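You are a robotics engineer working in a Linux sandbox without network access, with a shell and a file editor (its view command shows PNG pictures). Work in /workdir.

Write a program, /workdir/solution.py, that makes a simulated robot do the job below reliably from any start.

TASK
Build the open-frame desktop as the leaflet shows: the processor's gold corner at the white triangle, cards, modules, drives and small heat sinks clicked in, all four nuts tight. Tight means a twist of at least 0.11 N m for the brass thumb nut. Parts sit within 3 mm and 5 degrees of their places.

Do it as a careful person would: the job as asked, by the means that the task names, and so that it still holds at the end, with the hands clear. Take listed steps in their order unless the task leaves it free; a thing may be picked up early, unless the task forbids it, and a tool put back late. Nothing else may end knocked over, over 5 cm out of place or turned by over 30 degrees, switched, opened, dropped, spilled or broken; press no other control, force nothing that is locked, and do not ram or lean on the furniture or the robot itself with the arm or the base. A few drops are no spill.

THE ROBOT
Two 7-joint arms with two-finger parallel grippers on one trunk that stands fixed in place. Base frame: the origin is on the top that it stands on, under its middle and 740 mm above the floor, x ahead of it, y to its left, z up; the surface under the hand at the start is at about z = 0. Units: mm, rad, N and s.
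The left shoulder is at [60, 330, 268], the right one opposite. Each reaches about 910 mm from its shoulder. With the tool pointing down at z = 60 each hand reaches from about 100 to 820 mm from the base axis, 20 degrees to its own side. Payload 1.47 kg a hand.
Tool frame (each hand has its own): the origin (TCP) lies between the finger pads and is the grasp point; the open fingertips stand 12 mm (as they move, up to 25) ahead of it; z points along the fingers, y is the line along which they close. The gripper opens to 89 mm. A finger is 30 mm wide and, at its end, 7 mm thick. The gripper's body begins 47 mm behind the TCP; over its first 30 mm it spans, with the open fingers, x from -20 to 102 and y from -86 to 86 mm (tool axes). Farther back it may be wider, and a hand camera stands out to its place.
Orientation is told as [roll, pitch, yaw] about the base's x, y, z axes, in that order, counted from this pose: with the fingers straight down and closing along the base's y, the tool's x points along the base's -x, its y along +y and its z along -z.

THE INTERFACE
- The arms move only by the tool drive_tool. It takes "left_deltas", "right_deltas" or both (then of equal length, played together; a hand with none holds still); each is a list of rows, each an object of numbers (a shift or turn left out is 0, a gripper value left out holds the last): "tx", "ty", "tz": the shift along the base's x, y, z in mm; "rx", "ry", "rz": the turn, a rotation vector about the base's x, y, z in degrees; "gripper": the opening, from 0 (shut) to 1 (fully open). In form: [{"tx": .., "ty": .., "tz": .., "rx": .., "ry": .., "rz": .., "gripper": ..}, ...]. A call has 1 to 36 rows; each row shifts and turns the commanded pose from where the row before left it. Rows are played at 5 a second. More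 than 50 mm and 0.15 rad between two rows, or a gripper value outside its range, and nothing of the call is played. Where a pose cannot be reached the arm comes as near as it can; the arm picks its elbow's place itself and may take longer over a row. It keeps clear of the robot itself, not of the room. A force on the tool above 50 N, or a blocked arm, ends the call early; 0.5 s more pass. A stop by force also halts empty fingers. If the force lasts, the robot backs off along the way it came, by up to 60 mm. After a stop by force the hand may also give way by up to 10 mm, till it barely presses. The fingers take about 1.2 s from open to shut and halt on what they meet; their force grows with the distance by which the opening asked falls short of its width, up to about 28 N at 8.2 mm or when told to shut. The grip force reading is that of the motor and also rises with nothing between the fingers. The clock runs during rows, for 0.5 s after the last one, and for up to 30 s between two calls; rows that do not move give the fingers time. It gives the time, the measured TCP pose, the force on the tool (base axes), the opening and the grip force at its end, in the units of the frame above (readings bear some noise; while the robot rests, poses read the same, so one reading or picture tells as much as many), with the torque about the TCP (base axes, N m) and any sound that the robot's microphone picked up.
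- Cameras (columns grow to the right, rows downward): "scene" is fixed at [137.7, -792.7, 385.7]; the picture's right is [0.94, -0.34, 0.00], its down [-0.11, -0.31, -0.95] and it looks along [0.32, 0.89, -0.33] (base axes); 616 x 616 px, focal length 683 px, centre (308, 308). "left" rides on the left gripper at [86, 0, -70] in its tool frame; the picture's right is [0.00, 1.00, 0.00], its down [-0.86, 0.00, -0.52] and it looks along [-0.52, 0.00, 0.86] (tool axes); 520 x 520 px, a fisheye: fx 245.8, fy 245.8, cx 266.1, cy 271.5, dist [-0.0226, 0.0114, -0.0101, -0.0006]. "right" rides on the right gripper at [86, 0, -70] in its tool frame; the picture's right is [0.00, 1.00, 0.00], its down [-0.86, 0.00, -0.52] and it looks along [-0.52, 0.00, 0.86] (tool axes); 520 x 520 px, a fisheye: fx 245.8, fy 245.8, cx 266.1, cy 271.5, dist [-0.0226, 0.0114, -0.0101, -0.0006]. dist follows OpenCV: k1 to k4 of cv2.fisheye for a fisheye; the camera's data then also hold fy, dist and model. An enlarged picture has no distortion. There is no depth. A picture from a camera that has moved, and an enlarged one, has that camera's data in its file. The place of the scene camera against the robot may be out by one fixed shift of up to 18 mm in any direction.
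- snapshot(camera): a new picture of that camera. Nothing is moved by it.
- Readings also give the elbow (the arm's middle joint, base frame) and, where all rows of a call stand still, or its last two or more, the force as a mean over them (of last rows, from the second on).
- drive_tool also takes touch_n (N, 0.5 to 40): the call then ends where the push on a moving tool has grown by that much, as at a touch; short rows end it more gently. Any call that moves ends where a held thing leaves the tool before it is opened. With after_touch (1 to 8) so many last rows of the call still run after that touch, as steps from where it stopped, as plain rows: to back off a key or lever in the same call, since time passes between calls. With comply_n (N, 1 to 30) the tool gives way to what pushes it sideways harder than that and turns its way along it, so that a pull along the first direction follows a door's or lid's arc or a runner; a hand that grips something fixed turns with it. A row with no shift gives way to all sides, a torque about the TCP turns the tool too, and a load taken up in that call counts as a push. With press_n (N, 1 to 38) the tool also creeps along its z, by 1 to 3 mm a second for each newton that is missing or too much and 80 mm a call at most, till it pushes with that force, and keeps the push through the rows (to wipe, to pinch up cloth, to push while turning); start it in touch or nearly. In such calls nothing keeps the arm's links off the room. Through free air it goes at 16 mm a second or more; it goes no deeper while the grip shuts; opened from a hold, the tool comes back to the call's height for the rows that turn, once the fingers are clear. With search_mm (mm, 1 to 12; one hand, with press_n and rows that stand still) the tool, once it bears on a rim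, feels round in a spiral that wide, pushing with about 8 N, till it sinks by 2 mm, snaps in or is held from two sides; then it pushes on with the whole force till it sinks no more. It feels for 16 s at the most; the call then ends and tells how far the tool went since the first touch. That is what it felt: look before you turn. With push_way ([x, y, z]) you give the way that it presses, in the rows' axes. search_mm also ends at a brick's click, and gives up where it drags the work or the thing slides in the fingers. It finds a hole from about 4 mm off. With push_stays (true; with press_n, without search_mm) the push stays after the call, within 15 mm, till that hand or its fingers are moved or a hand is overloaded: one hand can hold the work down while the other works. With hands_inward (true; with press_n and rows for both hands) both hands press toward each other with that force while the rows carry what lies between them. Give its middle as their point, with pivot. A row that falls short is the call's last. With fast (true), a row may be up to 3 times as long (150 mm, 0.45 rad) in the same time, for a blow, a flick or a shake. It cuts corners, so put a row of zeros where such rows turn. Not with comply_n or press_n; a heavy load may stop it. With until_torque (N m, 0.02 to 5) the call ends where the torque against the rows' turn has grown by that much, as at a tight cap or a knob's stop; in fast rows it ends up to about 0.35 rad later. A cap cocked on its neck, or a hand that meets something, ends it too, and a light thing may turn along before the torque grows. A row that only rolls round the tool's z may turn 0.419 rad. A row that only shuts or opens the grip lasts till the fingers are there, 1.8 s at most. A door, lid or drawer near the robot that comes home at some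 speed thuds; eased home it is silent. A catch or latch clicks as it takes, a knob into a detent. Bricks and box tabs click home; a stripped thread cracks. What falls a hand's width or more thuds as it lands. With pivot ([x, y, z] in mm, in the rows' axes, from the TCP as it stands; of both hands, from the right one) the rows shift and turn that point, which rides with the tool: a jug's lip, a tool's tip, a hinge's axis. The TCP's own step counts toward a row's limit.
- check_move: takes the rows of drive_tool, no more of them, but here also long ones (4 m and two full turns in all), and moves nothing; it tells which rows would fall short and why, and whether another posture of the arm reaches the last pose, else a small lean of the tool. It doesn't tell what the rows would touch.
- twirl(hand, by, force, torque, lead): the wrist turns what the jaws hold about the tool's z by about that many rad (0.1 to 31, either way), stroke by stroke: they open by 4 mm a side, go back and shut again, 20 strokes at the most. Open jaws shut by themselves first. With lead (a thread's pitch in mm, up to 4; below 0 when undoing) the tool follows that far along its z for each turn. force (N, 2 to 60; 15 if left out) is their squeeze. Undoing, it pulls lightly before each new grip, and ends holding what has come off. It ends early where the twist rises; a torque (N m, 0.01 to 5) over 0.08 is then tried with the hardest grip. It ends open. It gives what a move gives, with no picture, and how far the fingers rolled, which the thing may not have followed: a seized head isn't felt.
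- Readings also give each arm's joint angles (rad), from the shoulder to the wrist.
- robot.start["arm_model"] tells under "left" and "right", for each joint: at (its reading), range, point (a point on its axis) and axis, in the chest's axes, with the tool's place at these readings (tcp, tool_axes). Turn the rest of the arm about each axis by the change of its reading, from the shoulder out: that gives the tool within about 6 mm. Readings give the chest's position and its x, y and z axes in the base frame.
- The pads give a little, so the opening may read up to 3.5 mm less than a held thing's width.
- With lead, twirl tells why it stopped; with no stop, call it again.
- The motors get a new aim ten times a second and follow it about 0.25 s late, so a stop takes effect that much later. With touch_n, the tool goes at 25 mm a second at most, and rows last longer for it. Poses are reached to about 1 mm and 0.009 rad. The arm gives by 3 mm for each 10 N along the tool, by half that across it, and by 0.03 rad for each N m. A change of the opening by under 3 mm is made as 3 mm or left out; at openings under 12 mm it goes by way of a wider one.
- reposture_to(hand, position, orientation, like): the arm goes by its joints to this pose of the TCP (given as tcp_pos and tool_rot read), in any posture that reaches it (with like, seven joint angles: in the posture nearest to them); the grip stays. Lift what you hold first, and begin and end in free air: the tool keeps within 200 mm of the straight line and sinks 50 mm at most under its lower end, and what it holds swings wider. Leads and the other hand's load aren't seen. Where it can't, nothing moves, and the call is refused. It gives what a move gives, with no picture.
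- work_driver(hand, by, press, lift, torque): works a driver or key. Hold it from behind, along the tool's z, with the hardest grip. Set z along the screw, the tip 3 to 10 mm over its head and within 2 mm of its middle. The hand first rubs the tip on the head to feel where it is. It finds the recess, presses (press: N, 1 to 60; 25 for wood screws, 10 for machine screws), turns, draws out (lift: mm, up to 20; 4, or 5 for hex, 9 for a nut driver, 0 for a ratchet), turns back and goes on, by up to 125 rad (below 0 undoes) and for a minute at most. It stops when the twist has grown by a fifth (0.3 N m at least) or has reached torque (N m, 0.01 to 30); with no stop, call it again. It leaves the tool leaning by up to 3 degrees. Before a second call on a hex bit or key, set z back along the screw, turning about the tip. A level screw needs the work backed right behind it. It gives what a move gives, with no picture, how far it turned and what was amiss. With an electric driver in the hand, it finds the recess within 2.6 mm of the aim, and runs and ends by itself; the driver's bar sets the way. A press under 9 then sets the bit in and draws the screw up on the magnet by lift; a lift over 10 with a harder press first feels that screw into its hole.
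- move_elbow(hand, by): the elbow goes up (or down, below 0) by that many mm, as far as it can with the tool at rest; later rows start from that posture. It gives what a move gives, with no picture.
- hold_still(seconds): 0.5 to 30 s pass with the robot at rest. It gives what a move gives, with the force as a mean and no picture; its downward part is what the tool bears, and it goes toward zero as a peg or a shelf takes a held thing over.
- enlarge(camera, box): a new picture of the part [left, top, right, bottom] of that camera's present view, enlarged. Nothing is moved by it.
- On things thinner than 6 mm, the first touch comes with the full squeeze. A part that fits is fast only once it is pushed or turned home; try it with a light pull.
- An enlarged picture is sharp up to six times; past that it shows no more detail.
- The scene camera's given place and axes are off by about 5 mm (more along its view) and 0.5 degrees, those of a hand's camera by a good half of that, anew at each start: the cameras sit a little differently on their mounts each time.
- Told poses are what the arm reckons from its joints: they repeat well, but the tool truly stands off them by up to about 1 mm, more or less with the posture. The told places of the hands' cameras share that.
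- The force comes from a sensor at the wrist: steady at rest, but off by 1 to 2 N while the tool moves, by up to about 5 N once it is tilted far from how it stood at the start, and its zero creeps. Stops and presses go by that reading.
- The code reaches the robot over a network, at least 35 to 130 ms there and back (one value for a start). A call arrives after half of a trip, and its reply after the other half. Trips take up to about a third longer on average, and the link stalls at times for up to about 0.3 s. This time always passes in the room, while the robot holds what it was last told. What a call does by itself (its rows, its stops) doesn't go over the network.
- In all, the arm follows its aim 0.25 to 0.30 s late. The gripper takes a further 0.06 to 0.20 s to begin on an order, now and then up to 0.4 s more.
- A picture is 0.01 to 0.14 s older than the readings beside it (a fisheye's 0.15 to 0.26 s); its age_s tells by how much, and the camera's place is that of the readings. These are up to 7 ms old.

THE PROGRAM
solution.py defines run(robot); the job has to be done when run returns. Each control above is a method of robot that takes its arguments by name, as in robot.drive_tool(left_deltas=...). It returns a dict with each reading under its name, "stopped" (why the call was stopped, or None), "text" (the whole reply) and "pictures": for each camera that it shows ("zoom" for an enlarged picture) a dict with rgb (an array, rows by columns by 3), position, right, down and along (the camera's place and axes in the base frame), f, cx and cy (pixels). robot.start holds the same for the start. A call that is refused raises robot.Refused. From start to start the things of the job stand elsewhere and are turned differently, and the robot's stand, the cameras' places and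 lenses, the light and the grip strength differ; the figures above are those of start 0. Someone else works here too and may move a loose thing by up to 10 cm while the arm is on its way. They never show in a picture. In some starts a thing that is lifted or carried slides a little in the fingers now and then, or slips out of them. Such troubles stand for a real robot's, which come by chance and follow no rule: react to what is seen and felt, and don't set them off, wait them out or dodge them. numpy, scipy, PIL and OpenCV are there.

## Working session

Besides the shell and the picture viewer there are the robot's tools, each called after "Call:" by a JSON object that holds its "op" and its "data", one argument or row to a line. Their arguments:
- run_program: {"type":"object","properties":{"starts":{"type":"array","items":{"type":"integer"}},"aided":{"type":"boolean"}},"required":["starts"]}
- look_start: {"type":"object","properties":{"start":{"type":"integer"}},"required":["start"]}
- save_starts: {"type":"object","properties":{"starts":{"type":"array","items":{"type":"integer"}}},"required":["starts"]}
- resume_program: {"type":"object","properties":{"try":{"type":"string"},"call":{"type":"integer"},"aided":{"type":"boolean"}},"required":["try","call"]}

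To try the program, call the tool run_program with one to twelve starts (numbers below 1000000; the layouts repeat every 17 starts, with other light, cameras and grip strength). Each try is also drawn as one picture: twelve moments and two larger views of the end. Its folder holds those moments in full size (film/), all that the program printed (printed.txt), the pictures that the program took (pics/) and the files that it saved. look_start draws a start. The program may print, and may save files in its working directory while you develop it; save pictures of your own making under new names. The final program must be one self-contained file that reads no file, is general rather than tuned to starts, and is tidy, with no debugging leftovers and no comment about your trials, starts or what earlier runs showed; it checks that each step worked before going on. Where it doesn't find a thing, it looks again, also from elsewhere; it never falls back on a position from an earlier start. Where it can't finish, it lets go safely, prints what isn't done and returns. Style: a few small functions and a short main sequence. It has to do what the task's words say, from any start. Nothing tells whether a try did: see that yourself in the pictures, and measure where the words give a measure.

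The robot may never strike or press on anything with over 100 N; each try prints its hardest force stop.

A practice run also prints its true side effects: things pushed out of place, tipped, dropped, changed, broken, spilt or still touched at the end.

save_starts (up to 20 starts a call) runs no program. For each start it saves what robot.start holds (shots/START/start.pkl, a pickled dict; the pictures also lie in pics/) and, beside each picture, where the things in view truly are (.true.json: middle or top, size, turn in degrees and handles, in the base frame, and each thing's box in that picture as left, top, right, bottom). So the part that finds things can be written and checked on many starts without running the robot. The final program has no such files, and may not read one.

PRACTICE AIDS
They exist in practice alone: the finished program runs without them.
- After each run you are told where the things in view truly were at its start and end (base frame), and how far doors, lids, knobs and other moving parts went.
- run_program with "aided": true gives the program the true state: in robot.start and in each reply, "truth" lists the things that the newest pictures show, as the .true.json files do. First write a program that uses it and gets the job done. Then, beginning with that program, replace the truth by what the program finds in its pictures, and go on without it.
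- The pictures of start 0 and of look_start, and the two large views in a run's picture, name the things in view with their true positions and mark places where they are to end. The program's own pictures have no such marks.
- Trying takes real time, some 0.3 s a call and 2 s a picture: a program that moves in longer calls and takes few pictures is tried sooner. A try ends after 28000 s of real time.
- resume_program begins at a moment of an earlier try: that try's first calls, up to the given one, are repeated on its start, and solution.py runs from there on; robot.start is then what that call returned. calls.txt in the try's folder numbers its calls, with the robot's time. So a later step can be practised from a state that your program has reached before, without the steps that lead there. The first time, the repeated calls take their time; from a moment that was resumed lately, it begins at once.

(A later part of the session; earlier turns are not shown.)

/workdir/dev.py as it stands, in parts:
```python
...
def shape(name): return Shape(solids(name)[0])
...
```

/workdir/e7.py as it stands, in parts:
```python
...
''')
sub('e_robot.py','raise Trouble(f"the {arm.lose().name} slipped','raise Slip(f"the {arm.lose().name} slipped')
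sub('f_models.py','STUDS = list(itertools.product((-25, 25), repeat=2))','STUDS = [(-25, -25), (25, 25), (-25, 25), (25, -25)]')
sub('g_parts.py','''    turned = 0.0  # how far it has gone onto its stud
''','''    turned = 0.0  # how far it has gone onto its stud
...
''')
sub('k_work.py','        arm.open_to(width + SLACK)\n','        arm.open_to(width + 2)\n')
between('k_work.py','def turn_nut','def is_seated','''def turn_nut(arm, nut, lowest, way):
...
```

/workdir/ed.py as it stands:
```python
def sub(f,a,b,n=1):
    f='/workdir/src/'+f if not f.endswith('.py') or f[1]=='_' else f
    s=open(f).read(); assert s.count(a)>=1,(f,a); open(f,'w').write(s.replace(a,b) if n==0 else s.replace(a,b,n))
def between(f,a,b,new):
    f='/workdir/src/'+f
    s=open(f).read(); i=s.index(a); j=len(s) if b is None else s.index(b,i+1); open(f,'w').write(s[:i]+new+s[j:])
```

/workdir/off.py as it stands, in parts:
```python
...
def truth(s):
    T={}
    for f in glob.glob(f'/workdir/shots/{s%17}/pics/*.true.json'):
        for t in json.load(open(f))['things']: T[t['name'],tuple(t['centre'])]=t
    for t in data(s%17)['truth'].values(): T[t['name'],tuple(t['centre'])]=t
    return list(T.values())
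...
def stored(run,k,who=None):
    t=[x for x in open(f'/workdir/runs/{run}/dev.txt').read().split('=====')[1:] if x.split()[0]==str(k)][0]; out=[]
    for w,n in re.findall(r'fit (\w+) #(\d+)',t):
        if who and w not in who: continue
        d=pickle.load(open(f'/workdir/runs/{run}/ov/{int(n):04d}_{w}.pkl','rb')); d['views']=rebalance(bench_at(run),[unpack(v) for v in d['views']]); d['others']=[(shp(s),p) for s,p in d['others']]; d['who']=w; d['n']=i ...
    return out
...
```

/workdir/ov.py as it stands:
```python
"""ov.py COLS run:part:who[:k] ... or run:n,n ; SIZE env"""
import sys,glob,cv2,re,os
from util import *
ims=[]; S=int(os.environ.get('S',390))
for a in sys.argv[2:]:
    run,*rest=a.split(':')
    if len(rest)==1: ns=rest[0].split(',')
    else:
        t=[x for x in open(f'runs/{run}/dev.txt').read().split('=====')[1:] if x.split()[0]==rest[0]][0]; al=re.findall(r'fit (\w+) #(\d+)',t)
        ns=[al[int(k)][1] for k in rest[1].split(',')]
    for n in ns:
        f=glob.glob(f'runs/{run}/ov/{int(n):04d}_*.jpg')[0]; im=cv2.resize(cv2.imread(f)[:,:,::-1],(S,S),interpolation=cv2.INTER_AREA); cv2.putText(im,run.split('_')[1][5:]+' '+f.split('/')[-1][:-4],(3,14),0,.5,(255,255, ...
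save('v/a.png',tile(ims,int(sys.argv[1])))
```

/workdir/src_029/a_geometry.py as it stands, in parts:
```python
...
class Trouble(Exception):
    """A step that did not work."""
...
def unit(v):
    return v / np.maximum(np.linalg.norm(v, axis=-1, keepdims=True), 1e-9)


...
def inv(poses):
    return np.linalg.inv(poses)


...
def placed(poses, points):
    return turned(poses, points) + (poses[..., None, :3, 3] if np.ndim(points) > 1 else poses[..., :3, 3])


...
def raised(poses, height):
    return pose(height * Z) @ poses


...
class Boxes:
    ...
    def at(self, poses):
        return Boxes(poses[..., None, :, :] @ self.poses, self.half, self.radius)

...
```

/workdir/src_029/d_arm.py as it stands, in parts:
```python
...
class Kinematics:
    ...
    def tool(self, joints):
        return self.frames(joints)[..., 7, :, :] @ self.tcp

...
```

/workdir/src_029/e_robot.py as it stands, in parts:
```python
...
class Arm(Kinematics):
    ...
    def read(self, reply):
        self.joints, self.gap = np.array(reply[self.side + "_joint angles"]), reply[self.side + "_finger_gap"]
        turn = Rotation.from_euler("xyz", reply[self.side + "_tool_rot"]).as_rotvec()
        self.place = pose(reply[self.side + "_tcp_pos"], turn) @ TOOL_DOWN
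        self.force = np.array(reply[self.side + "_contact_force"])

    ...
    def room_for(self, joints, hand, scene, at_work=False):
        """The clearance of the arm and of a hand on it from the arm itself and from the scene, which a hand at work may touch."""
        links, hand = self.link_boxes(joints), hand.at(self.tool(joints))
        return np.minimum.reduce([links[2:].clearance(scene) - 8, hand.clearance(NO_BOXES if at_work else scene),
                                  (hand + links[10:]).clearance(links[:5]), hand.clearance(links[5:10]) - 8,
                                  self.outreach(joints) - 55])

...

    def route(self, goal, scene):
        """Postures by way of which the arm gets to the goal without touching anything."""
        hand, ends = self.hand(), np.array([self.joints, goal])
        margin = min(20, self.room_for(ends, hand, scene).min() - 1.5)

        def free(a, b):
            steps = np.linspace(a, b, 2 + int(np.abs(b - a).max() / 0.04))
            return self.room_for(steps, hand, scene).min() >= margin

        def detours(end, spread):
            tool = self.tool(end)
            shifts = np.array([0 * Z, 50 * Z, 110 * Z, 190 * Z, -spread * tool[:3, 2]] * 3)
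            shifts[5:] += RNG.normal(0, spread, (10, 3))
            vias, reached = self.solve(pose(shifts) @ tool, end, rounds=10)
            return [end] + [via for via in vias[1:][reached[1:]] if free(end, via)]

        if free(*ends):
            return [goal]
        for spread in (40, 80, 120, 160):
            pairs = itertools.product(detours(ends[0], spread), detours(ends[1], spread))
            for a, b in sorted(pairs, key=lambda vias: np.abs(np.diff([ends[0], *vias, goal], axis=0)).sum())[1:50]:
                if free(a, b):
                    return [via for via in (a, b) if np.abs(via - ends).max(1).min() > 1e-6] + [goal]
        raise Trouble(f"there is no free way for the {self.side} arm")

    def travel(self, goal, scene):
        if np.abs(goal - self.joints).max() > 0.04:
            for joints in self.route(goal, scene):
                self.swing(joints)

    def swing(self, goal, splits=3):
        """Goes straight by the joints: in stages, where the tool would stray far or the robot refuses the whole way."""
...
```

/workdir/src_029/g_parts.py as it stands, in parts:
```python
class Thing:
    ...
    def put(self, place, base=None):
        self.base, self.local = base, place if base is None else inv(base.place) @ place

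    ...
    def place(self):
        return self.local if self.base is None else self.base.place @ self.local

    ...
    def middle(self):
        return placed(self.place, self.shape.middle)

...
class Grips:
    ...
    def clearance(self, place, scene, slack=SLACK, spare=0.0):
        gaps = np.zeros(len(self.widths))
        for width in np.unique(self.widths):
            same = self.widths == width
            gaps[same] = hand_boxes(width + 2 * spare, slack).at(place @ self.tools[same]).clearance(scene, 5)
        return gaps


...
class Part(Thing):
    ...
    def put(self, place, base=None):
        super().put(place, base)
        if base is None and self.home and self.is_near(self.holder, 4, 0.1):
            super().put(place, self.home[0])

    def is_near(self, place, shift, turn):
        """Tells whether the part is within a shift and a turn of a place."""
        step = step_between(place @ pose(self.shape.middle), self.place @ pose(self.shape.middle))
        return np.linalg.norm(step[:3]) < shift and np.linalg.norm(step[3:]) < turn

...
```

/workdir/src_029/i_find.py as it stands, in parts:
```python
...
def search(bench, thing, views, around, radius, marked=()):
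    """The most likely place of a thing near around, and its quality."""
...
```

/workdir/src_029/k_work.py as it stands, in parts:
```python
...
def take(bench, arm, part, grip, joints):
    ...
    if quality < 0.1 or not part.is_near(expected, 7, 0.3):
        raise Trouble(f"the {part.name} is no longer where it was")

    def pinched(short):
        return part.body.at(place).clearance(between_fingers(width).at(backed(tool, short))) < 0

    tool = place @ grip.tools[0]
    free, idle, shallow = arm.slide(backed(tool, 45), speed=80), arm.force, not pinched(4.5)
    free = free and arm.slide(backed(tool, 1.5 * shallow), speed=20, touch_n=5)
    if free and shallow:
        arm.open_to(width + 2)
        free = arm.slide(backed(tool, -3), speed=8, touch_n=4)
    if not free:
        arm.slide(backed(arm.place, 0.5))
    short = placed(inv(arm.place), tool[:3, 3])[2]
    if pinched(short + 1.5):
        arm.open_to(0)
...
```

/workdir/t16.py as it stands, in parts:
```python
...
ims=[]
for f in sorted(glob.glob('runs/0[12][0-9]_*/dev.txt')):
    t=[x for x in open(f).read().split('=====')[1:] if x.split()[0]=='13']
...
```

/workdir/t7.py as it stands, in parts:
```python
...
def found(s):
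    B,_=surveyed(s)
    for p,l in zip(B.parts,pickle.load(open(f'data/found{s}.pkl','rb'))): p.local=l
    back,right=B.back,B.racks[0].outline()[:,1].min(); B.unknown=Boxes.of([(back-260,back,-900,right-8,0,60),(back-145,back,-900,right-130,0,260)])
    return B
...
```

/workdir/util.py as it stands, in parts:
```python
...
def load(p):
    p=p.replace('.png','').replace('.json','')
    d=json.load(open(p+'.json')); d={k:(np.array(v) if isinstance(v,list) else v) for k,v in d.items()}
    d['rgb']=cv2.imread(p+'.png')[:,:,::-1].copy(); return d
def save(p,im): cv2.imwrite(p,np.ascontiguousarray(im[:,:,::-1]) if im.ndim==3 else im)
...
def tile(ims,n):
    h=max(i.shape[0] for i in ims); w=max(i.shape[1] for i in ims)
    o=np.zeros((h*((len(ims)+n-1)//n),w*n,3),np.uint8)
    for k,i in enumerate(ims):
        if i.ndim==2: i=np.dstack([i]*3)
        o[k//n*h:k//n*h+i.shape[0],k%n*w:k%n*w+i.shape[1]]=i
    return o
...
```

```bash
cd /workdir && export OMP_NUM_THREADS=1 OPENBLAS_NUM_THREADS=1; S=400 python3 ov.py 3 029_start82:103,123,130,136,145,162; awk '/===== 0 /,/===== 1 /' runs/029_start82/dev.txt | grep -v "^follow\|STATE\|truth\| hold_\| repos " | cut -c1-190 | sed -n 54,100p
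```

```text
search processor r600 q0.68 at [440.1, 366.1, 2.6] up [0.01, 0.0, 1.0] err  (76.3s)
search processor r22 q0.65 at [440.4, 365.2, 2.5] up [0.02, 0.01, 1.0] err  (69.6s)
choose processor left [(30.8, [0.0, 0.0, 26.0], [0.0, 0.0, -1.0], 3.0)] (0.1s)
  239 t473 drive l 1x{gripper: 0.44} {} -> [393.2, 289.7, 160.9] F [0.7, 0.1, 0.7] g 38.4 
  fit take #242 q0.42 d [-0.63, 0.56, 0.24] [0.6, -0.6, 0.1] f1482 err 
  243 t480 drive l 2x{tx: -1.33, ty: 0.32, tz: -19.78, rx: 0.57, ry: -0.6, rz: 0.06} {} -> [439.0, 363.0, 71.4] F [0.0, 0.1, 0.2] g 38.4 
  244 t483 drive l 11x{tx: 0.47, ty: 1.39, tz: -43.48} {touch_n: 5} -> [439.5, 364.9, 27.9] F [0.0, 0.2, 0.3] g 38.4 
  245 t484 drive l 1x{gripper: 0.37} {} -> [439.5, 364.8, 27.8] F [0.0, 0.1, 0.4] g 32.3 
  246 t486 drive l 3x{tx: 0.05, ty: 0.14, tz: -4.5} {touch_n: 4} -> [439.5, 364.7, 26.6] F [-0.3, 0.2, 1.4] g 32.3 {'stopped': ' the force on the tool changed by as much as was asked;'}
  247 t486 drive l 1x{tx: -0.0, ty: -0.02, tz: 0.5} {} -> [439.5, 364.7, 26.6] F [-0.2, 0.3, 1.2] g 32.3 
  248 t488 drive l 1x{gripper: 0.0} {} -> [440.1, 364.6, 29.4] F [-0.3, 0.4, 1.6] g 0.0 {'stopped': ' the held thing left the tool; the commanded pose is no'}
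  249 t489 drive l 1x{gripper: 0.44} {} -> [440.1, 364.5, 29.5] F [0.1, 0.1, 1.2] g 38.8 
  250 t491 drive l 4x{tx: -0.47, ty: -2.02, tz: 65.07, rx: -0.11, ry: -0.06} {} -> [439.9, 362.3, 94.4] F [0.0, 0.2, 0.3] g 38.8 
take TROUBLE the fingers missed the processor
SAY processor: the fingers missed the processor
  252 t495 drive l 1x{gripper: 1.0} {} -> [197.6, 369.4, 303.3] F [-0.6, -0.2, 1.3] g 88.9 
search processor r600 q0.44 at [448.5, 360.0, 2.6] up [0.01, 0.0, 1.0] err  (82.3s)
search processor r22 q0.66 at [448.7, 359.1, 2.5] up [0.02, 0.01, 1.0] err  (20.1s)
choose processor left [(30.8, [0.0, 0.0, 26.0], [0.0, 0.0, -1.0], 3.6)] (0.1s)
  309 t606 drive l 1x{gripper: 0.44} {} -> [428.5, 306.7, 175.7] F [0.5, 0.2, 0.6] g 38.4 
  fit take #312 q0.58 d [0.18, 0.09, 0.33] [-0.5, 0.5, 0.1] f1482 err 
  313 t609 drive l 2x{tx: 0.89, ty: 1.12, tz: -19.65, rx: -0.52, ry: 0.49, rz: 0.15} {} -> [449.0, 358.4, 72.0] F [-0.1, 0.0, 0.0] g 38.4 
  314 t612 drive l 11x{tx: -0.14, ty: 0.49, tz: -43.5} {touch_n: 5} -> [449.2, 358.7, 27.9] F [0.2, -0.3, 0.0] g 38.4 
  315 t613 drive l 1x{gripper: 0.37} {} -> [449.2, 358.7, 27.9] F [0.1, -0.1, 0.0] g 32.3 
  316 t614 drive l 3x{tx: -0.01, ty: 0.05, tz: -4.5} {touch_n: 4} -> [449.4, 358.7, 27.7] F [-0.2, -0.1, 0.7] g 32.3 {'stopped': ' the force on the tool changed by as much as was asked;'}
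  317 t615 drive l 1x{ty: -0.01, tz: 0.5} {} -> [449.4, 358.7, 27.7] F [-0.1, 0.1, 0.6] g 32.3 
  318 t617 drive l 1x{gripper: 0.0} {} -> [449.6, 358.4, 29.0] F [1.0, 0.0, 2.5] g 0.0 
  319 t618 drive l 1x{gripper: 0.44} {} -> [449.5, 358.2, 28.6] F [0.3, -0.7, 2.3] g 38.8 
  320 t620 drive l 4x{tx: 0.22, ty: -1.36, tz: 65.39} {} -> [448.8, 357.4, 93.2] F [0.1, -0.1, -0.1] g 38.8 
take TROUBLE the fingers missed the processor
SAY processor: the fingers missed the processor
  322 t627 drive l 1x{gripper: 1.0} {} -> [197.5, 369.8, 303.1] F [-0.5, -0.5, 1.2] g 88.9 
search processor r600 q0.70 at [424.8, 379.6, 2.6] up [0.01, 0.01, 1.0] err  (39.2s)
search processor r22 q0.69 at [425.0, 379.0, 2.5] up [0.01, 0.01, 1.0] err  (23.6s)
choose processor left [(30.8, [0.0, 0.0, 26.0], [0.0, 0.0, -1.0], 3.7)] (0.0s)
  379 t740 drive l 1x{gripper: 0.44} {} -> [428.8, 325.7, 176.6] F [-0.6, -0.4, 1.2] g 38.4 
  fit take #382 q0.57 d [0.08, 0.37, 0.3] [0.0, -0.4, -0.1] f1482 err 
  383 t744 drive l 2x{tx: -0.55, ty: 0.57, tz: -19.7, rx: 0.04, ry: -0.44, rz: -0.1} {} -> [425.1, 378.4, 71.6] F [-0.2, -0.2, 0.1] g 38.4 
  384 t747 drive l 11x{tx: 0.13, ty: 0.58, tz: -43.5} {touch_n: 5} -> [425.2, 379.1, 27.6] F [-0.1, -0.3, 0.0] g 38.4 
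  385 t748 drive l 1x{gripper: 0.37} {} -> [425.1, 379.1, 27.5] F [-0.1, -0.2, 0.1] g 32.3 
  386 t749 drive l 3x{tx: 0.01, ty: 0.06, tz: -4.5} {touch_n: 4} -> [425.3, 379.5, 26.4] F [-0.4, -0.4, 0.9] g 32.3 {'stopped': ' the force on the tool changed by as much as was asked;'}
  387 t750 drive l 1x{ty: -0.01, tz: 0.5} {} -> [425.3, 379.5, 26.5] F [-0.5, -0.3, 0.8] g 32.3 
  388 t751 drive l 1x{gripper: 0.0} {} -> [425.3, 379.5, 26.7] F [0.0, -0.5, 0.8] g 30.8 
  389 t753 drive l 5x{tz: 21.8, rx: 0.08, ry: 0.09} {touch_n: np.float64(15.2)} -> [425.4, 379.3, 49.4] F [-0.2, -0.3, -0.5] g 30.8 
  390 t754 drive l 3x{tz: 38.0} {} -> [425.4, 379.4, 87.0] F [0.0, -0.2, -0.4] g 30.8 
  fit check_hold #392 q0.47 d [-0.02, 0.66, 0.35] [-0.5, 0.5, 0.4] f872 err 
choose processor left [(31.8, [0.0, 0.0, 26.0], [0.01, 0.01, -1.0], 0.0)] (0.1s)
```

View /workdir/v/a.png

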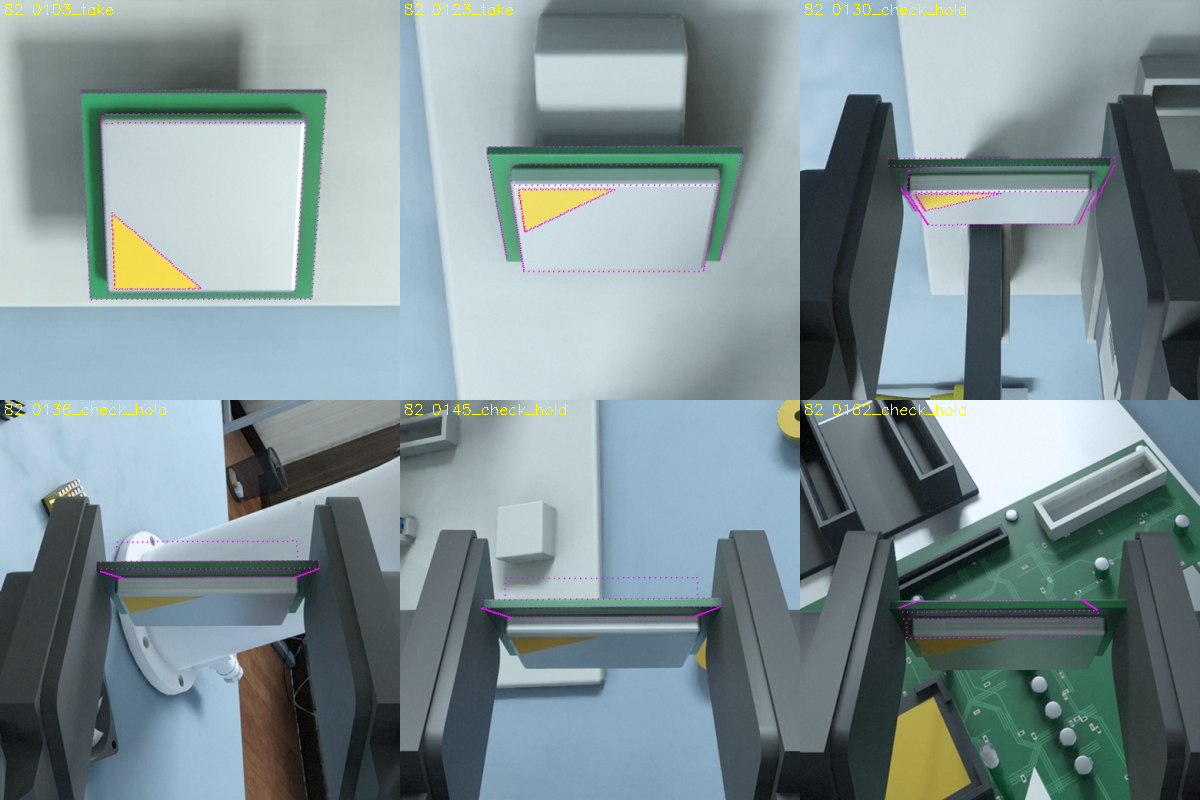

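```bash
cd /workdir && python3 - <<'E'
import glob,re
for f in sorted(glob.glob('/workdir/runs/02[2-9]_*/dev.txt')):
    for t in open(f).read().split('=====')[1:]:
        if t.split()[0]!='0': continue
        L=t.split('\n')
        for i,l in enumerate(L):
            if 'fit take' in l:
                o=[]
                for x in L[i+2:i+8]:
                    m=re.search(r'-> \[(.*?)\] F \[(.*?)\] g ([\d.]+)',x)
                    if m: o.append('%s/%s/%s%s'%(m[1].split(', ')[2],m[2].split(', ')[2],m[3],'*' if 'stopped' in x else ''))
                    if m and 'gripper: 0.0' in x: break
                h=[x for x in L[i:] if 'check_hold' in x]
                s=[x for x in L[:i] if x.startswith('search')][-1]
                print(f[14:17],f[23:25],re.search(r', ([\d.]+)\] up',s)[1],re.search(r'd \[.*?\]',l)[0],*o,'|',re.search(r'd \[.*?\] \[.*?\]',h[0])[0] if h else '')
E
```

```text
023 52 18.5 d [-1.14, 1.09, 0.03] 41.7/-0.1/38.4 43.3/3.5/34.4 | d [0.12, -1.25, 0.32] [-1.0, 0.0, 1.0]
023 52 26.5 d [-0.81, -0.93, 0.37] 52.9/0.8/38.4* 52.9/0.3/38.4 52.7/-0.2/42.4 118.1/-0.1/42.4 | 
023 52 26.3 d [-0.18, -0.18, -0.11] 53.0/0.3/38.4* 53.0/-0.4/38.4 54.1/-1.0/42.4 120.0/-0.8/42.4 | 
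023 52 26.3 d [0.01, 0.32, -0.01] 52.8/-0.1/38.4* 52.8/-0.4/38.4 52.8/-0.9/42.4 118.0/-0.7/42.4 | 
023 52 26.3 d [-0.03, -0.7, -0.21] 53.2/1.4/38.4* 53.2/0.3/38.7 53.1/-0.1/42.9 116.7/-1.0/42.9 | 
023 52 26.2 d [-0.41, -0.67, 0.29] 52.9/0.7/38.7* 52.9/0.3/38.7 52.7/-0.2/42.9 116.8/-0.4/42.9 | 
023 52 26.1 d [-0.64, 0.38, 0.16] 53.1/-0.7/38.4* 53.1/-1.0/38.4 53.1/-1.3/42.4 117.9/-1.6/42.4 | 
023 52 26.0 d [0.17, 0.71, 0.24] 53.0/0.8/38.4* 53.0/0.3/38.7 53.4/-1.0/42.9 118.3/-1.1/42.9 | 
023 52 26.2 d [0.05, -0.49, -0.15] 52.7/3.6/38.4 52.9/-0.5/42.4 118.2/-0.6/42.4 | 
023 53 19.3 d [-0.1, 0.31, -0.01] 42.8/0.3/38.4 44.6/3.1/30.8 | d [0.13, 0.24, 0.77] [-0.4, 0.0, 0.3]
023 53 27.0 d [-1.3, -0.56, 0.74] 54.0/1.0/38.4* 54.1/0.7/38.4 54.0/0.2/42.3 119.0/-0.1/42.3 | 
023 53 27.2 d [-0.02, 0.37, 0.23] 53.9/2.1/39.3* 53.9/1.1/39.3 53.9/0.8/43.2 119.4/0.5/43.2 | 
023 53 27.0 d [0.48, -2.01, 1.04] 53.7/3.6/38.4 53.7/-0.2/42.3 118.6/-0.5/42.3 437.8/-0.4/42.3 | 
023 53 27.1 d [0.08, 0.47, 0.3] 53.9/1.7/38.4* 53.8/0.4/38.4 54.7/0.5/42.3 119.3/0.4/42.3 | 
023 53 27.2 d [0.62, -1.62, 0.81] 53.5/2.6/39.3 58.3/17.5/13.6 | 
023 53 27.2 d [-0.01, 0.81, 0.42] 53.9/1.0/38.8* 53.5/0.5/38.8 53.6/0.3/42.8 118.3/0.5/42.8 | 
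023 53 27.3 d [0.73, -1.53, 0.77] 53.4/3.5/39.3 56.9/1.6/0.0* | 
023 53 28.9 d [0.1, 0.04, -0.07] 53.5/1.8/38.8 53.7/2.0/37.2 | 
023 54 19.5 d [-0.55, -0.68, 0.02] 42.9/0.4/38.3 44.3/3.1/30.8 | d [-0.22, -0.27, -0.12] [0.3, 0.1, -0.1]
023 55 18.3 d [-0.5, -1.01, -0.01] 42.0/0.3/39.3 43.5/3.1/30.8 | d [0.38, 0.01, 1.32] [0.3, 0.5, 0.2]
023 56 18.6 d [-1.23, 1.38, 0.03] 42.1/-0.1/39.1 44.3/3.0/30.9 | d [0.26, -0.48, 1.08] [0.0, -0.1, 0.3]
023 57 19.9 d [0.15, 1.73, -0.01] 43.2/-0.5/38.3 44.5/1.7/30.8 | d [0.19, -0.81, 0.54] [-0.1, -0.8, 0.1]
023 58 18.8 d [-0.5, -0.4, 0.02] 42.3/0.4/38.4 44.3/4.3/30.8 | d [0.55, -0.74, 1.37] [0.0, -0.2, 0.3]
023 59 18.5 d [-0.31, -0.05, -0.02] 42.0/0.7/38.7 42.0/0.5/33.3 | d [-0.51, 0.02, 0.55] [0.0, 0.3, -0.2]
023 59 18.5 d [4.01, -6.91, 6.14] 620.9/-0.1/45.1 50.8/-0.4/32.6 144.7/-0.2/32.6 52.8/-0.5/32.6 26.8/0.5/32.6* | d [0.35, -0.44, 1.87] [0.8, 0.8, -0.1]
023 59 2.4 d [0.23, -0.41, -0.46] 25.3/0.0/39.0 27.0/2.4/31.4 | d [0.35, -0.44, 1.87] [0.8, 0.8, -0.1]
023 60 18.9 d [-0.21, 0.72, 0.0] 42.0/-0.2/38.5 44.5/4.9/30.7 | d [0.18, 0.03, 0.88] [0.1, 0.2, 0.1]
023 61 17.9 d [-0.63, -1.23, 0.02] 41.4/0.3/38.4 41.6/1.2/37.6 | d [-0.59, -1.68, 1.66] [-3.4, 0.5, 0.8]
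023 61 17.9 d [0.44, -0.37, 0.01] 41.4/0.1/38.9 43.3/2.5/34.4 | d [-0.59, -1.68, 1.66] [-3.4, 0.5, 0.8]
023 61 27.2 d [-0.89, -0.44, 0.52] 51.4/-0.2/38.4 51.5/0.1/37.6 | d [-1.92, -1.59, 2.73] [-3.5, -4.9, 0.3]
023 61 27.1 d [2.76, -0.35, 1.39] 52.0/0.4/38.4 52.1/0.5/37.6 | d [-1.92, -1.59, 2.73] [-3.5, -4.9, 0.3]
023 61 29.9 d [0.63, 0.06, -0.29] 52.8/0.0/38.9 54.5/2.9/34.4 | d [-1.92, -1.59, 2.73] [-3.5, -4.9, 0.3]
023 61 12.8 d [0.11, -0.01, -0.11] 35.5/0.3/46.0 36.7/3.0/37.6 | d [0.49, 0.22, 1.48] [-0.2, 0.0, -0.2]
023 61 12.8 d [1.01, -1.07, -0.45] 179.6/-2.6/38.4 179.8/-2.1/31.2 | d [0.36, -0.49, 1.51] [0.3, -0.2, -0.2]
023 62 19.9 d [-0.46, 0.74, 0.02] 43.1/0.2/38.4 44.4/2.7/30.8 | d [-0.12, -0.8, 0.02] [0.0, 0.4, 0.2]
026 63 20.5 d [0.44, 0.43, -0.03] 45.2/0.4/38.8 45.3/0.3/34.8 43.7/0.8/34.8* 43.7/0.9/34.8 44.2/0.6/30.8 | d [0.13, -0.37, 0.74] [0.7, 0.5, 0.4]
026 64 20.5 d [0.35, 0.12, -0.03] 45.6/0.2/38.9 45.6/0.3/34.6 43.9/1.1/34.6* 43.9/1.0/34.6 44.4/1.4/30.7 | d [0.25, -0.92, 1.3] [0.7, 0.5, 0.3]
026 65 21.3 d [0.4, 0.02, -0.02] 45.9/0.2/38.3 45.9/0.2/34.4 43.9/1.1/34.4* 43.9/1.0/34.4 44.6/0.6/30.8 | d [0.19, -0.78, 0.76] [0.1, -0.2, 0.2]
026 66 22.1 d [1.59, -0.14, -0.05] 47.1/0.4/38.6 47.0/0.4/34.7 43.7/2.4/34.7 44.5/4.7/30.8 | d [0.14, -0.38, 0.54] [0.2, -1.3, 0.0]
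026 66 22.1 d [-1.22, -0.62, 0.61] 157.2/1.3/45.2 157.1/1.5/37.1 | d [0.24, 0.0, -0.17] [-0.2, 0.0, -0.3]
026 66 22.1 d [-0.04, 0.66, -1.04] 188.7/0.6/38.6 188.7/0.8/34.7 188.0/1.7/35.1 188.2/2.9/30.8 | d [0.35, -0.53, 1.32] [0.3, -1.2, -0.2]
026 67 20.3 d [0.41, 1.07, -0.02] 45.4/0.1/38.4 45.3/0.1/34.5 44.6/0.5/34.5* 44.6/0.5/34.5 45.1/0.7/30.9 | d [0.1, -0.71, 0.56] [0.2, 0.0, 0.0]
026 68 20.8 d [0.4, 0.82, -0.02] 45.8/0.1/39.2 45.9/0.0/35.2 43.7/3.2/35.2 44.8/4.5/30.8 | d [0.04, 0.01, 0.72] [0.2, -1.1, -0.3]
026 69 20.9 d [-0.1, 0.11, 0.0] 46.2/-0.5/38.8 46.1/-0.5/34.8 41.6/0.0/34.8 41.7/0.1/33.2 | d [-0.96, 0.19, -1.69] [0.0, -0.3, 0.4]
026 69 20.9 d [-0.52, -2.64, -0.66] 621.1/0.2/44.8 195.5/-1.1/33.2 186.6/-1.0/33.2 | d [1.57, 2.24, -2.09] [0.1, 0.4, 0.6]
026 69 20.9 d [0.92, 0.71, 0.56] 140.8/0.1/44.8 140.9/0.0/37.6 | d [-0.29, 0.28, -0.2] [0.4, -0.1, 0.6]
026 69 20.9 d [-1.06, 0.45, -0.96] 137.6/-0.5/38.8 137.6/-0.9/34.8 136.8/0.7/34.8 136.9/0.6/31.2 | d [0.75, -0.11, 2.55] [0.4, -0.7, -0.1]
026 69 2.4 d [-0.36, -0.39, -0.09] 31.2/-0.8/45.2 31.1/-0.8/41.2 27.6/-0.6/41.2 27.8/-0.3/37.6 | d [0.26, 0.14, 1.34] [-50.0, 18.8, 74.9]
026 69 2.4 d [-0.99, -0.93, 1.39] 166.5/-0.6/39.1 166.5/-0.7/35.1 166.1/-0.9/35.1 166.3/-0.9/30.8 | d [0.82, -0.58, 2.4] [-0.2, -0.3, 0.1]
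026 70 20.4 d [0.18, 0.17, -0.02] 45.2/0.0/39.2 45.1/0.0/35.3 43.8/0.8/35.3* 43.8/0.6/35.3 44.3/0.5/30.8 | d [0.01, -0.35, 0.37] [0.0, 0.0, 0.1]
026 71 21.0 d [0.12, -0.53, -0.01] 45.6/0.6/38.4 45.6/0.7/34.5 44.5/1.1/34.5* 44.5/0.9/34.5 45.0/2.2/30.9 | d [0.08, -0.66, 0.37] [0.2, -0.2, 0.2]
026 72 20.7 d [1.26, -0.36, -0.05] 45.1/0.0/38.4 45.1/0.0/34.6 43.4/3.2/34.9 44.2/4.6/30.7 | d [0.47, -0.25, 1.31] [0.3, 0.0, 0.1]
026 75 21.1 d [0.12, 0.48, -0.02] 46.1/-0.6/38.4 45.8/-0.3/34.3 44.0/0.2/34.3* 44.0/0.1/34.3 44.6/-0.2/31.2 | d [0.2, -0.6, 1.17] [0.1, -0.7, 0.6]
026 76 20.4 d [-0.2, 0.34, -0.01] 45.6/0.2/39.1 45.5/0.2/35.3 43.7/0.8/35.3* 43.6/0.4/35.3 44.4/1.8/30.7 | d [-0.13, -0.04, 0.49] [0.1, 0.6, 0.3]
029 77 22.2 d [0.89, -0.08, -0.02] 47.1/0.3/38.5 47.1/0.4/32.4 44.1/2.0/32.4 44.4/4.4/31.0 | d [0.04, -0.14, 0.08] [0.2, -0.3, 0.2]
029 77 28.9 d [-0.12, 0.11, 0.21] 53.3/0.4/44.6 53.4/0.8/37.4 | d [0.05, 0.44, 0.76] [0.3, -1.7, 0.9]
029 77 28.9 d [0.74, -0.16, 0.6] 177.9/-0.1/38.5 178.8/0.0/32.4 177.1/0.6/32.8 177.1/0.4/31.0 | d [-0.02, -0.64, 1.76] [0.1, -0.1, -0.1]
029 78 21.8 d [0.61, 0.42, -0.02] 47.1/0.5/39.3 46.8/0.4/33.1 44.0/1.2/33.1* 44.0/1.1/33.1 44.3/0.9/30.8 | d [0.0, -0.78, 0.75] [0.2, -0.3, 0.2]
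029 79 21.6 d [-0.86, 0.27, 0.04] 46.5/0.1/38.8 46.5/0.1/32.9 44.5/0.9/32.9* 44.5/0.7/32.9 44.7/0.4/30.7 | d [-0.05, -0.37, 0.25] [0.3, -0.8, 0.0]
029 80 22.0 d [0.94, -0.3, -0.03] 47.0/-0.4/38.8 46.9/-0.3/32.8 43.9/2.2/32.8 44.2/2.9/30.8 | d [0.07, -0.4, 0.98] [0.2, -0.6, 0.4]
029 81 20.4 d [-0.23, 0.19, 0.0] 45.2/0.2/38.4 45.1/0.2/32.5 44.3/1.1/32.5* 44.3/1.1/32.5 44.6/0.5/30.8 | d [0.1, -0.11, 1.93] [0.6, 0.6, 0.7]
029 82 22.1 d [0.05, 0.31, 0.0] 47.2/-0.2/39.1 47.3/-0.4/33.1 45.5/0.4/33.1* 45.5/0.2/33.1 46.4/0.8/0.0 | d [-0.11, -0.42, 0.17] [-0.3, -0.1, -0.6]
029 82 16.8 d [1.38, -0.09, 0.02] 37.7/-0.2/44.8 38.5/0.2/37.6 | d [-0.11, -0.42, 0.17] [-0.3, -0.1, -0.6]
029 82 16.8 d [0.33, 1.35, 1.98] 622.8/-1.7/38.8 214.7/-3.0/37.6 | d [0.0, 0.05, 1.66] [-0.8, 0.8, 0.6]
029 82 16.8 d [-2.68, 0.53, 3.17] 206.8/-1.3/44.8 622.6/-1.5/44.8 114.6/-0.2/37.6 74.5/-0.2/37.6 34.6/-0.2/37.6 | d [-0.02, 0.66, 0.35] [-0.5, 0.5, 0.4]
029 82 2.5 d [-0.63, 0.56, 0.24] 27.9/0.3/38.4 27.8/0.4/32.3 26.6/1.4/32.3* 26.6/1.2/32.3 29.4/1.6/0.0* | d [-0.02, 0.66, 0.35] [-0.5, 0.5, 0.4]
029 82 2.5 d [0.18, 0.09, 0.33] 27.9/0.0/38.4 27.9/0.0/32.3 27.7/0.7/32.3* 27.7/0.6/32.3 29.0/2.5/0.0 | d [-0.02, 0.66, 0.35] [-0.5, 0.5, 0.4]
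029 82 2.5 d [0.08, 0.37, 0.3] 27.6/0.0/38.4 27.5/0.1/32.3 26.4/0.9/32.3* 26.5/0.8/32.3 26.7/0.8/30.8 | d [-0.02, 0.66, 0.35] [-0.5, 0.5, 0.4]
029 83 19.6 d [-0.37, 0.31, -0.01] 44.3/0.0/39.2 44.4/0.0/33.2 44.0/1.1/33.2* 44.1/0.1/33.2 44.3/0.6/30.8 | d [-0.09, -0.34, 0.47] [0.2, -0.4, 0.2]
029 84 20.7 d [1.38, 0.28, -0.06] 45.7/-0.2/38.7 45.6/-0.2/32.8 43.7/1.0/32.8* 43.7/0.8/32.8 43.9/0.6/30.8 | d [0.04, -0.33, 1.12] [0.2, 0.0, 0.5]
029 85 22.1 d [-0.06, -0.41, 0.0] 47.1/0.1/38.8 46.9/0.2/32.9 44.1/2.8/32.9 44.4/3.5/30.8 | d [0.04, -0.13, 0.98] [0.5, -0.7, -0.2]
029 86 20.5 d [0.4, 0.31, -0.03] 45.5/0.3/38.4 45.1/0.1/32.5 44.0/0.9/32.5* 44.0/0.7/32.5 44.2/0.5/30.7 | d [-0.05, 0.38, 0.65] [0.0, 0.0, 0.4]
029 90 21.2 d [0.18, 0.43, -0.01] 45.8/-0.1/38.4 45.8/0.0/32.5 43.7/0.5/32.5* 43.7/0.5/32.5 44.0/0.9/30.8 | d [0.0, -0.94, 1.29] [0.4, 0.1, 0.3]
029 91 20.4 d [-0.58, -0.66, 0.01] 45.3/0.2/38.4 44.9/0.0/32.4 43.8/0.7/32.4* 43.8/0.4/32.4 44.0/0.3/31.2 | d [0.06, -0.24, 1.47] [0.3, -0.4, -0.3]
```

```bash
cd /workdir && export OMP_NUM_THREADS=1 OPENBLAS_NUM_THREADS=1; python3 - <<'E'
import glob,re,ast,numpy as np
for f in sorted(glob.glob('/workdir/runs/02[69]_*/dev.txt')):
    for t in open(f).read().split('=====')[1:]:
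        L=t.split('\n')
        for i,l in enumerate(L):
            if 'fit check_hold' in l:
                a=np.array(ast.literal_eval(re.findall(r'\[.*?\]',l)[1]))
                if np.linalg.norm(a)>40: print(f[14:17],f[23:25],L[0],l[16:80],'strayed' if any('truth [' in x for x in L[:i]) else '',[x for x in L if 'RESULT' in x])
E
python3 - <<'E'
from off import *
from t7 import found
import collections
D=collections.defaultdict(list)
for s in range(0,17,2):
    B=found(s); T=truth(s)
    for p in B.parts:
        if p.home and p.local is not None and p.is_near(p.holder,4,.1):
            m=placed(p.holder,p.shape.middle); c=min([t['centre'] for t in T if t['name'].endswith(p.name)] or [[0,0,0]],key=lambda c:np.linalg.norm(m-c)); D[p.name].append(round(float(m[2]-c[2]),1))
for k,v in D.items(): print(k,v)
E
```

```text
026 69  0 processor  #246 q0.37 d [0.26, 0.14, 1.34] [-50.0, 18.8, 74.9] f1055 err [ strayed []
026 72  14 network card  #965 q0.57 d [1.31, 0.35, 13.17] [-142.5, -37.0, 97.5] f495 err  ['RESULT True']
029 82  0 processor  #136 q0.41 d [3.1, 0.06, 6.29] [98.2, -122.8, -70.4] f859 err   ['RESULT True']
029 82  0 processor  #162 q0.37 d [-13.32, -1.46, 8.77] [-90.7, -122.2, 86.9] f918 e  ['RESULT True']
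processor [-0.2, -0.4, 0.3, -0.6, -0.2, -0.3, -0.5, -1.1, 0.1]
memory stick [-0.4, -0.2, -0.1, -0.1, 0.2, 0.2, -0.1, -0.2, -0.5, -0.4, -0.1, -0.1, -0.5, -0.3, -0.1, -0.2, -0.1, -0.1]
flash module [-0.7, -0.8, -0.4, -0.9, -0.5, -0.9, -0.9, -1.4, -0.4]
graphics card [-0.1, -0.3, -0.1, -0.2, -0.3]
orange disk drive [-0.8, -0.9, -0.7, -1.1, -0.7, -0.8, -1.1, -1.4, -0.6]
teal disk drive [-0.9, -0.9, -0.8, -1.0, -0.6, -0.9, -1.1, -1.4, -0.7]
purple disk drive [-0.7, -0.9, -0.5, -1.2, -0.7, -0.7, -1.1, -1.5, -0.5]
power module [-0.9, -0.6, -1.1, -0.7, -1.0, -1.1, -0.6]
network card [-0.3, -0.1]
```

```bash
cd /workdir && export OMP_NUM_THREADS=1 OPENBLAS_NUM_THREADS=1; cat > e8.py <<'E'
from ed import *
# routes
between('e_robot.py','    def route(self','        def detours','''    def route(self, goal, scene, berth=45):
        """Postures by way of which the arm gets to the goal untouched. Away from both ends the hand keeps a berth if it can."""
        hand, ends = self.hand(), np.array([self.joints, goal])
        margin, at_ends = min(20, self.room_for(ends, hand, scene).min() - 1.5), hand.at(self.tool(ends))
        end_gaps = at_ends.clearance(scene, berth)

        def free(a, b):
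            steps = np.linspace(a, b, 2 + int(np.abs(b - a).max() / 0.04))
            hands = hand.at(self.tool(steps))
            away = np.linalg.norm((hands.poses[:, None] - at_ends.poses)[..., :3, 3], axis=-1).max(-1)
            wanted = np.minimum(berth, (end_gaps + away / 5).min(1)) - 4
            return (hands.clearance(scene, berth) >= wanted).all() and self.room_for(steps, hand, scene).min() >= margin

''')
sub('e_robot.py','for spread in (40, 80, 120, 160):','for spread in (40, 80) if berth else (40, 80, 120, 160):')
sub('e_robot.py','''        raise Trouble(f"there is no free way''','''        if berth:
            return self.route(goal, scene, 0)
        raise Trouble(f"there is no free way''')
sub('e_robot.py','''        if np.abs(goal - self.joints).max() > 0.04:
            for joints in self.route(goal, scene):
                self.swing(joints)
''','''        """Goes to a posture. Long swings stray from the planned way, so with a part in the hand it takes short ones."""
        for via in self.route(goal, scene) if np.abs(goal - self.joints).max() > 0.04 else ():
            stages = 1 + int(np.abs(via - self.joints).max() / (0.9 if self.held else np.inf))
            for joints in np.linspace(self.joints, via, stages + 1)[1:]:
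                self.swing(joints)
''')
# heights of parts in their holders
sub('g_parts.py','''            super().put(place, self.home[0])''','''            super().put(raised(place, self.home[1][2] - place[2, 3]), self.home[0])''')
sub('k_work.py','1.5 * shallow','0.5 * shallow')
E
python3 - <<'E'
from off import *
from t7 import found
import collections
D=collections.defaultdict(list)
for s in range(0,17,3):
    B=found(s); T=truth(s)
    for p in B.parts:
        if p.home and p.local is not None and p.is_near(p.holder,4,.1):
            m=placed(p.holder,p.shape.middle); c=min([t['centre'] for t in T if t['name'].endswith(p.name)] or [[0,0,0]],key=lambda c:np.linalg.norm(m-c)); D[p.name].append(round(float(p.home[1][2]+p.shape.middle[2]-c[2]),1))
    print([r.place[2,3].round(1) for r in B.racks],B.frame.place[2,3].round(1))
for k,v in D.items(): print(k,v)
print([(t['name'],t['centre'],t['size']) for t in truth(0) if any(k in t['name'] for k in('coin','flash','proc','memory','power','orange','rack'))])
E
grep -n "fit take\|fit check_hold" runs/029_start85/dev.txt | awk -F: -v a=$(grep -n "===== 12" runs/029_start85/dev.txt | cut -d: -f1) -v b=$(grep -n "===== 13" runs/029_start85/dev.txt | cut -d: -f1) '$1>a && $1<b' | cut -c1-50 | head -12;  awk '/===== 9/,/===== 11/' runs/029_start84/dev.txt | grep "fit take\|fit check_hold" | cut -c1-40 | head
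```

```text
[np.float64(-0.6), np.float64(-0.2)] 0.5
[np.float64(-1.1), np.float64(-0.4)] -0.4
[np.float64(-1.0), np.float64(-0.2)] 0.2
[np.float64(-1.4), np.float64(-0.3)] -0.4
[np.float64(-0.9), np.float64(-0.3)] 0.2
[np.float64(-0.3), np.float64(-0.0)] 0.8
processor [0.4, 0.4, 0.4, 0.4, 0.4, 0.4]
memory stick [0.0, 0.0, 0.0, 0.0, 0.0, 0.0, 0.0, 0.0, 0.0, 0.0, 0.0, 0.0]
flash module [0.0, 0.0, 0.0, 0.0, 0.0, 0.0]
graphics card [0.0, 0.0, 0.0, 0.0]
orange disk drive [0.0, 0.0, 0.0, 0.0, 0.0, 0.0]
teal disk drive [0.0, 0.0, 0.0, 0.0, 0.0, 0.0]
purple disk drive [0.0, 0.0, 0.0, 0.0, 0.0, 0.0]
power module [-0.1, -0.1, -0.1, -0.1]
[('processor', [445.0, -188.0, 20.0], [38.0, 38.0, 5.0]), ('processor cooler', [129.0, 39.0, 13.0], [60.0, 60.0, 26.0]), ('memory stick', [345.0, 409.0, 26.0], [7.0, 133.0, 36.0]), ('memory stick', [345.0, 365.0, 26.0], [7.0, 133.0, 36.0]), ('orange disk drive', [472.0, -323.0, 61.0], [70.0, 12.0, 106.0]), ('power module', [561.0, -247.0, 11.0], [13.0, 52.0, 42.0]), ('flash module', [519.0, -205.0, 30.0], [7.0, 23.0, 44.0]), ('coin cell', [522.0, -161.0, 18.0], [3.0, 20.0, 20.0])]
1944:  fit take #2793 q0.41 d [0.65, 1.52, 0.07] [
1950:  fit check_hold #2800 q0.44 d [-0.25, 0.24, 
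1954:  fit check_hold #2804 q0.28 d [-0.03, 1.04, 
1957:  fit check_hold #2809 q0.24 d [-0.03, 0.01, 
2022:  fit take #2896 q0.45 d [-0.27, 0.02, -0.5] 
2028:  fit check_hold #2903 q0.32 d [-0.01, 1.41, 
2033:  fit check_hold #2908 q0.31 d [0.17, -0.98, 
2036:  fit check_hold #2913 q0.32 d [0.09, 0.3, -0
2116:  fit take #3016 q0.31 d [1.39, 0.1, 0.19] [2
2122:  fit check_hold #3023 q0.22 d [0.19, 0.01, -
2124:  fit check_hold #3025 q0.22 d [0.19, 0.01, -
2127:  fit check_hold #3030 q0.22 d [0.15, 0.04, -
  fit take #726 q0.57 d [0.87, -0.03, -0
  fit check_hold #733 q0.52 d [0.02, -0.
  fit check_hold #737 q0.42 d [-0.04, 0.
  fit check_hold #742 q0.39 d [-0.03, 0.
  fit take #763 q0.61 d [0.69, 0.33, -0.
  fit check_hold #770 q0.52 d [0.03, -0.
  fit check_hold #773 q0.43 d [0.06, 0.1
  fit check_hold #778 q0.44 d [0.02, -0.
```

```bash
cd /workdir && export OMP_NUM_THREADS=1 OPENBLAS_NUM_THREADS=1; python3 e8.py; S=330 python3 ov.py 4 029_start85:2793,2800,2804,2896,2903,3016 029_start84:726,737
```

```text
(no output)
```

View /workdir/v/a.png

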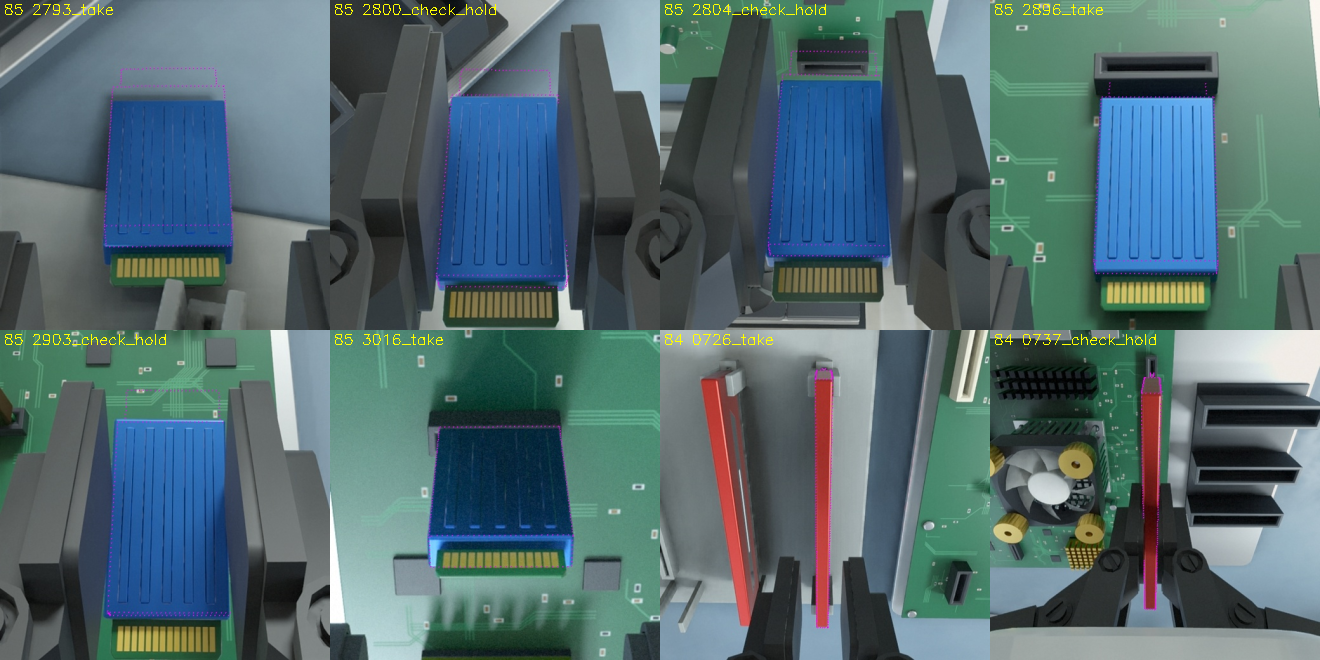

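```bash
cd /workdir && export OMP_NUM_THREADS=1 OPENBLAS_NUM_THREADS=1; python3 - <<'E'
from off import *
import re
c=[]
for f in sorted(glob.glob('runs/0[12][0-9]_*/dev.txt')):
    run=os.path.dirname(f)
    for t in open(f).read().split('=====')[1:]:
        if 'memory' not in t.split('\n')[0]: continue
        for w,n in re.findall(r'fit (take|check_hold) #(\d+)',t):
            p=f'{run}/ov/{int(n):04d}_{w}.pkl'
            if not os.path.exists(p): continue
            if w=='check_hold' and 'handover' not in t and len(re.findall('fit take',t))<2: continue
            d=pickle.load(open(p,'rb')); v=d['views'][0]; cam=(v['told']@v['mount'])[:3,3]; s=unit(placed(inv(d['out'][0]),cam))
            c.append((abs(s[0]),p))
c.sort(reverse=True); print(c[:4])
save('v/a.png',tile([cv2.imread(p.replace('.pkl','.jpg'))[:,:,::-1] for _,p in c[:6:2]],3))
E
```

```text
[(np.float64(0.029603125828516774), 'runs/019_start42/ov/1797_check_hold.pkl'), (np.float64(0.02737499153330885), 'runs/023_start53/ov/3767_check_hold.pkl'), (np.float64(0.025869786352094776), 'runs/019_start42/ov/1724_check_hold.pkl'), (np.float64(0.025501854189809246), 'runs/023_start53/ov/3762_check_hold.pkl')]
```

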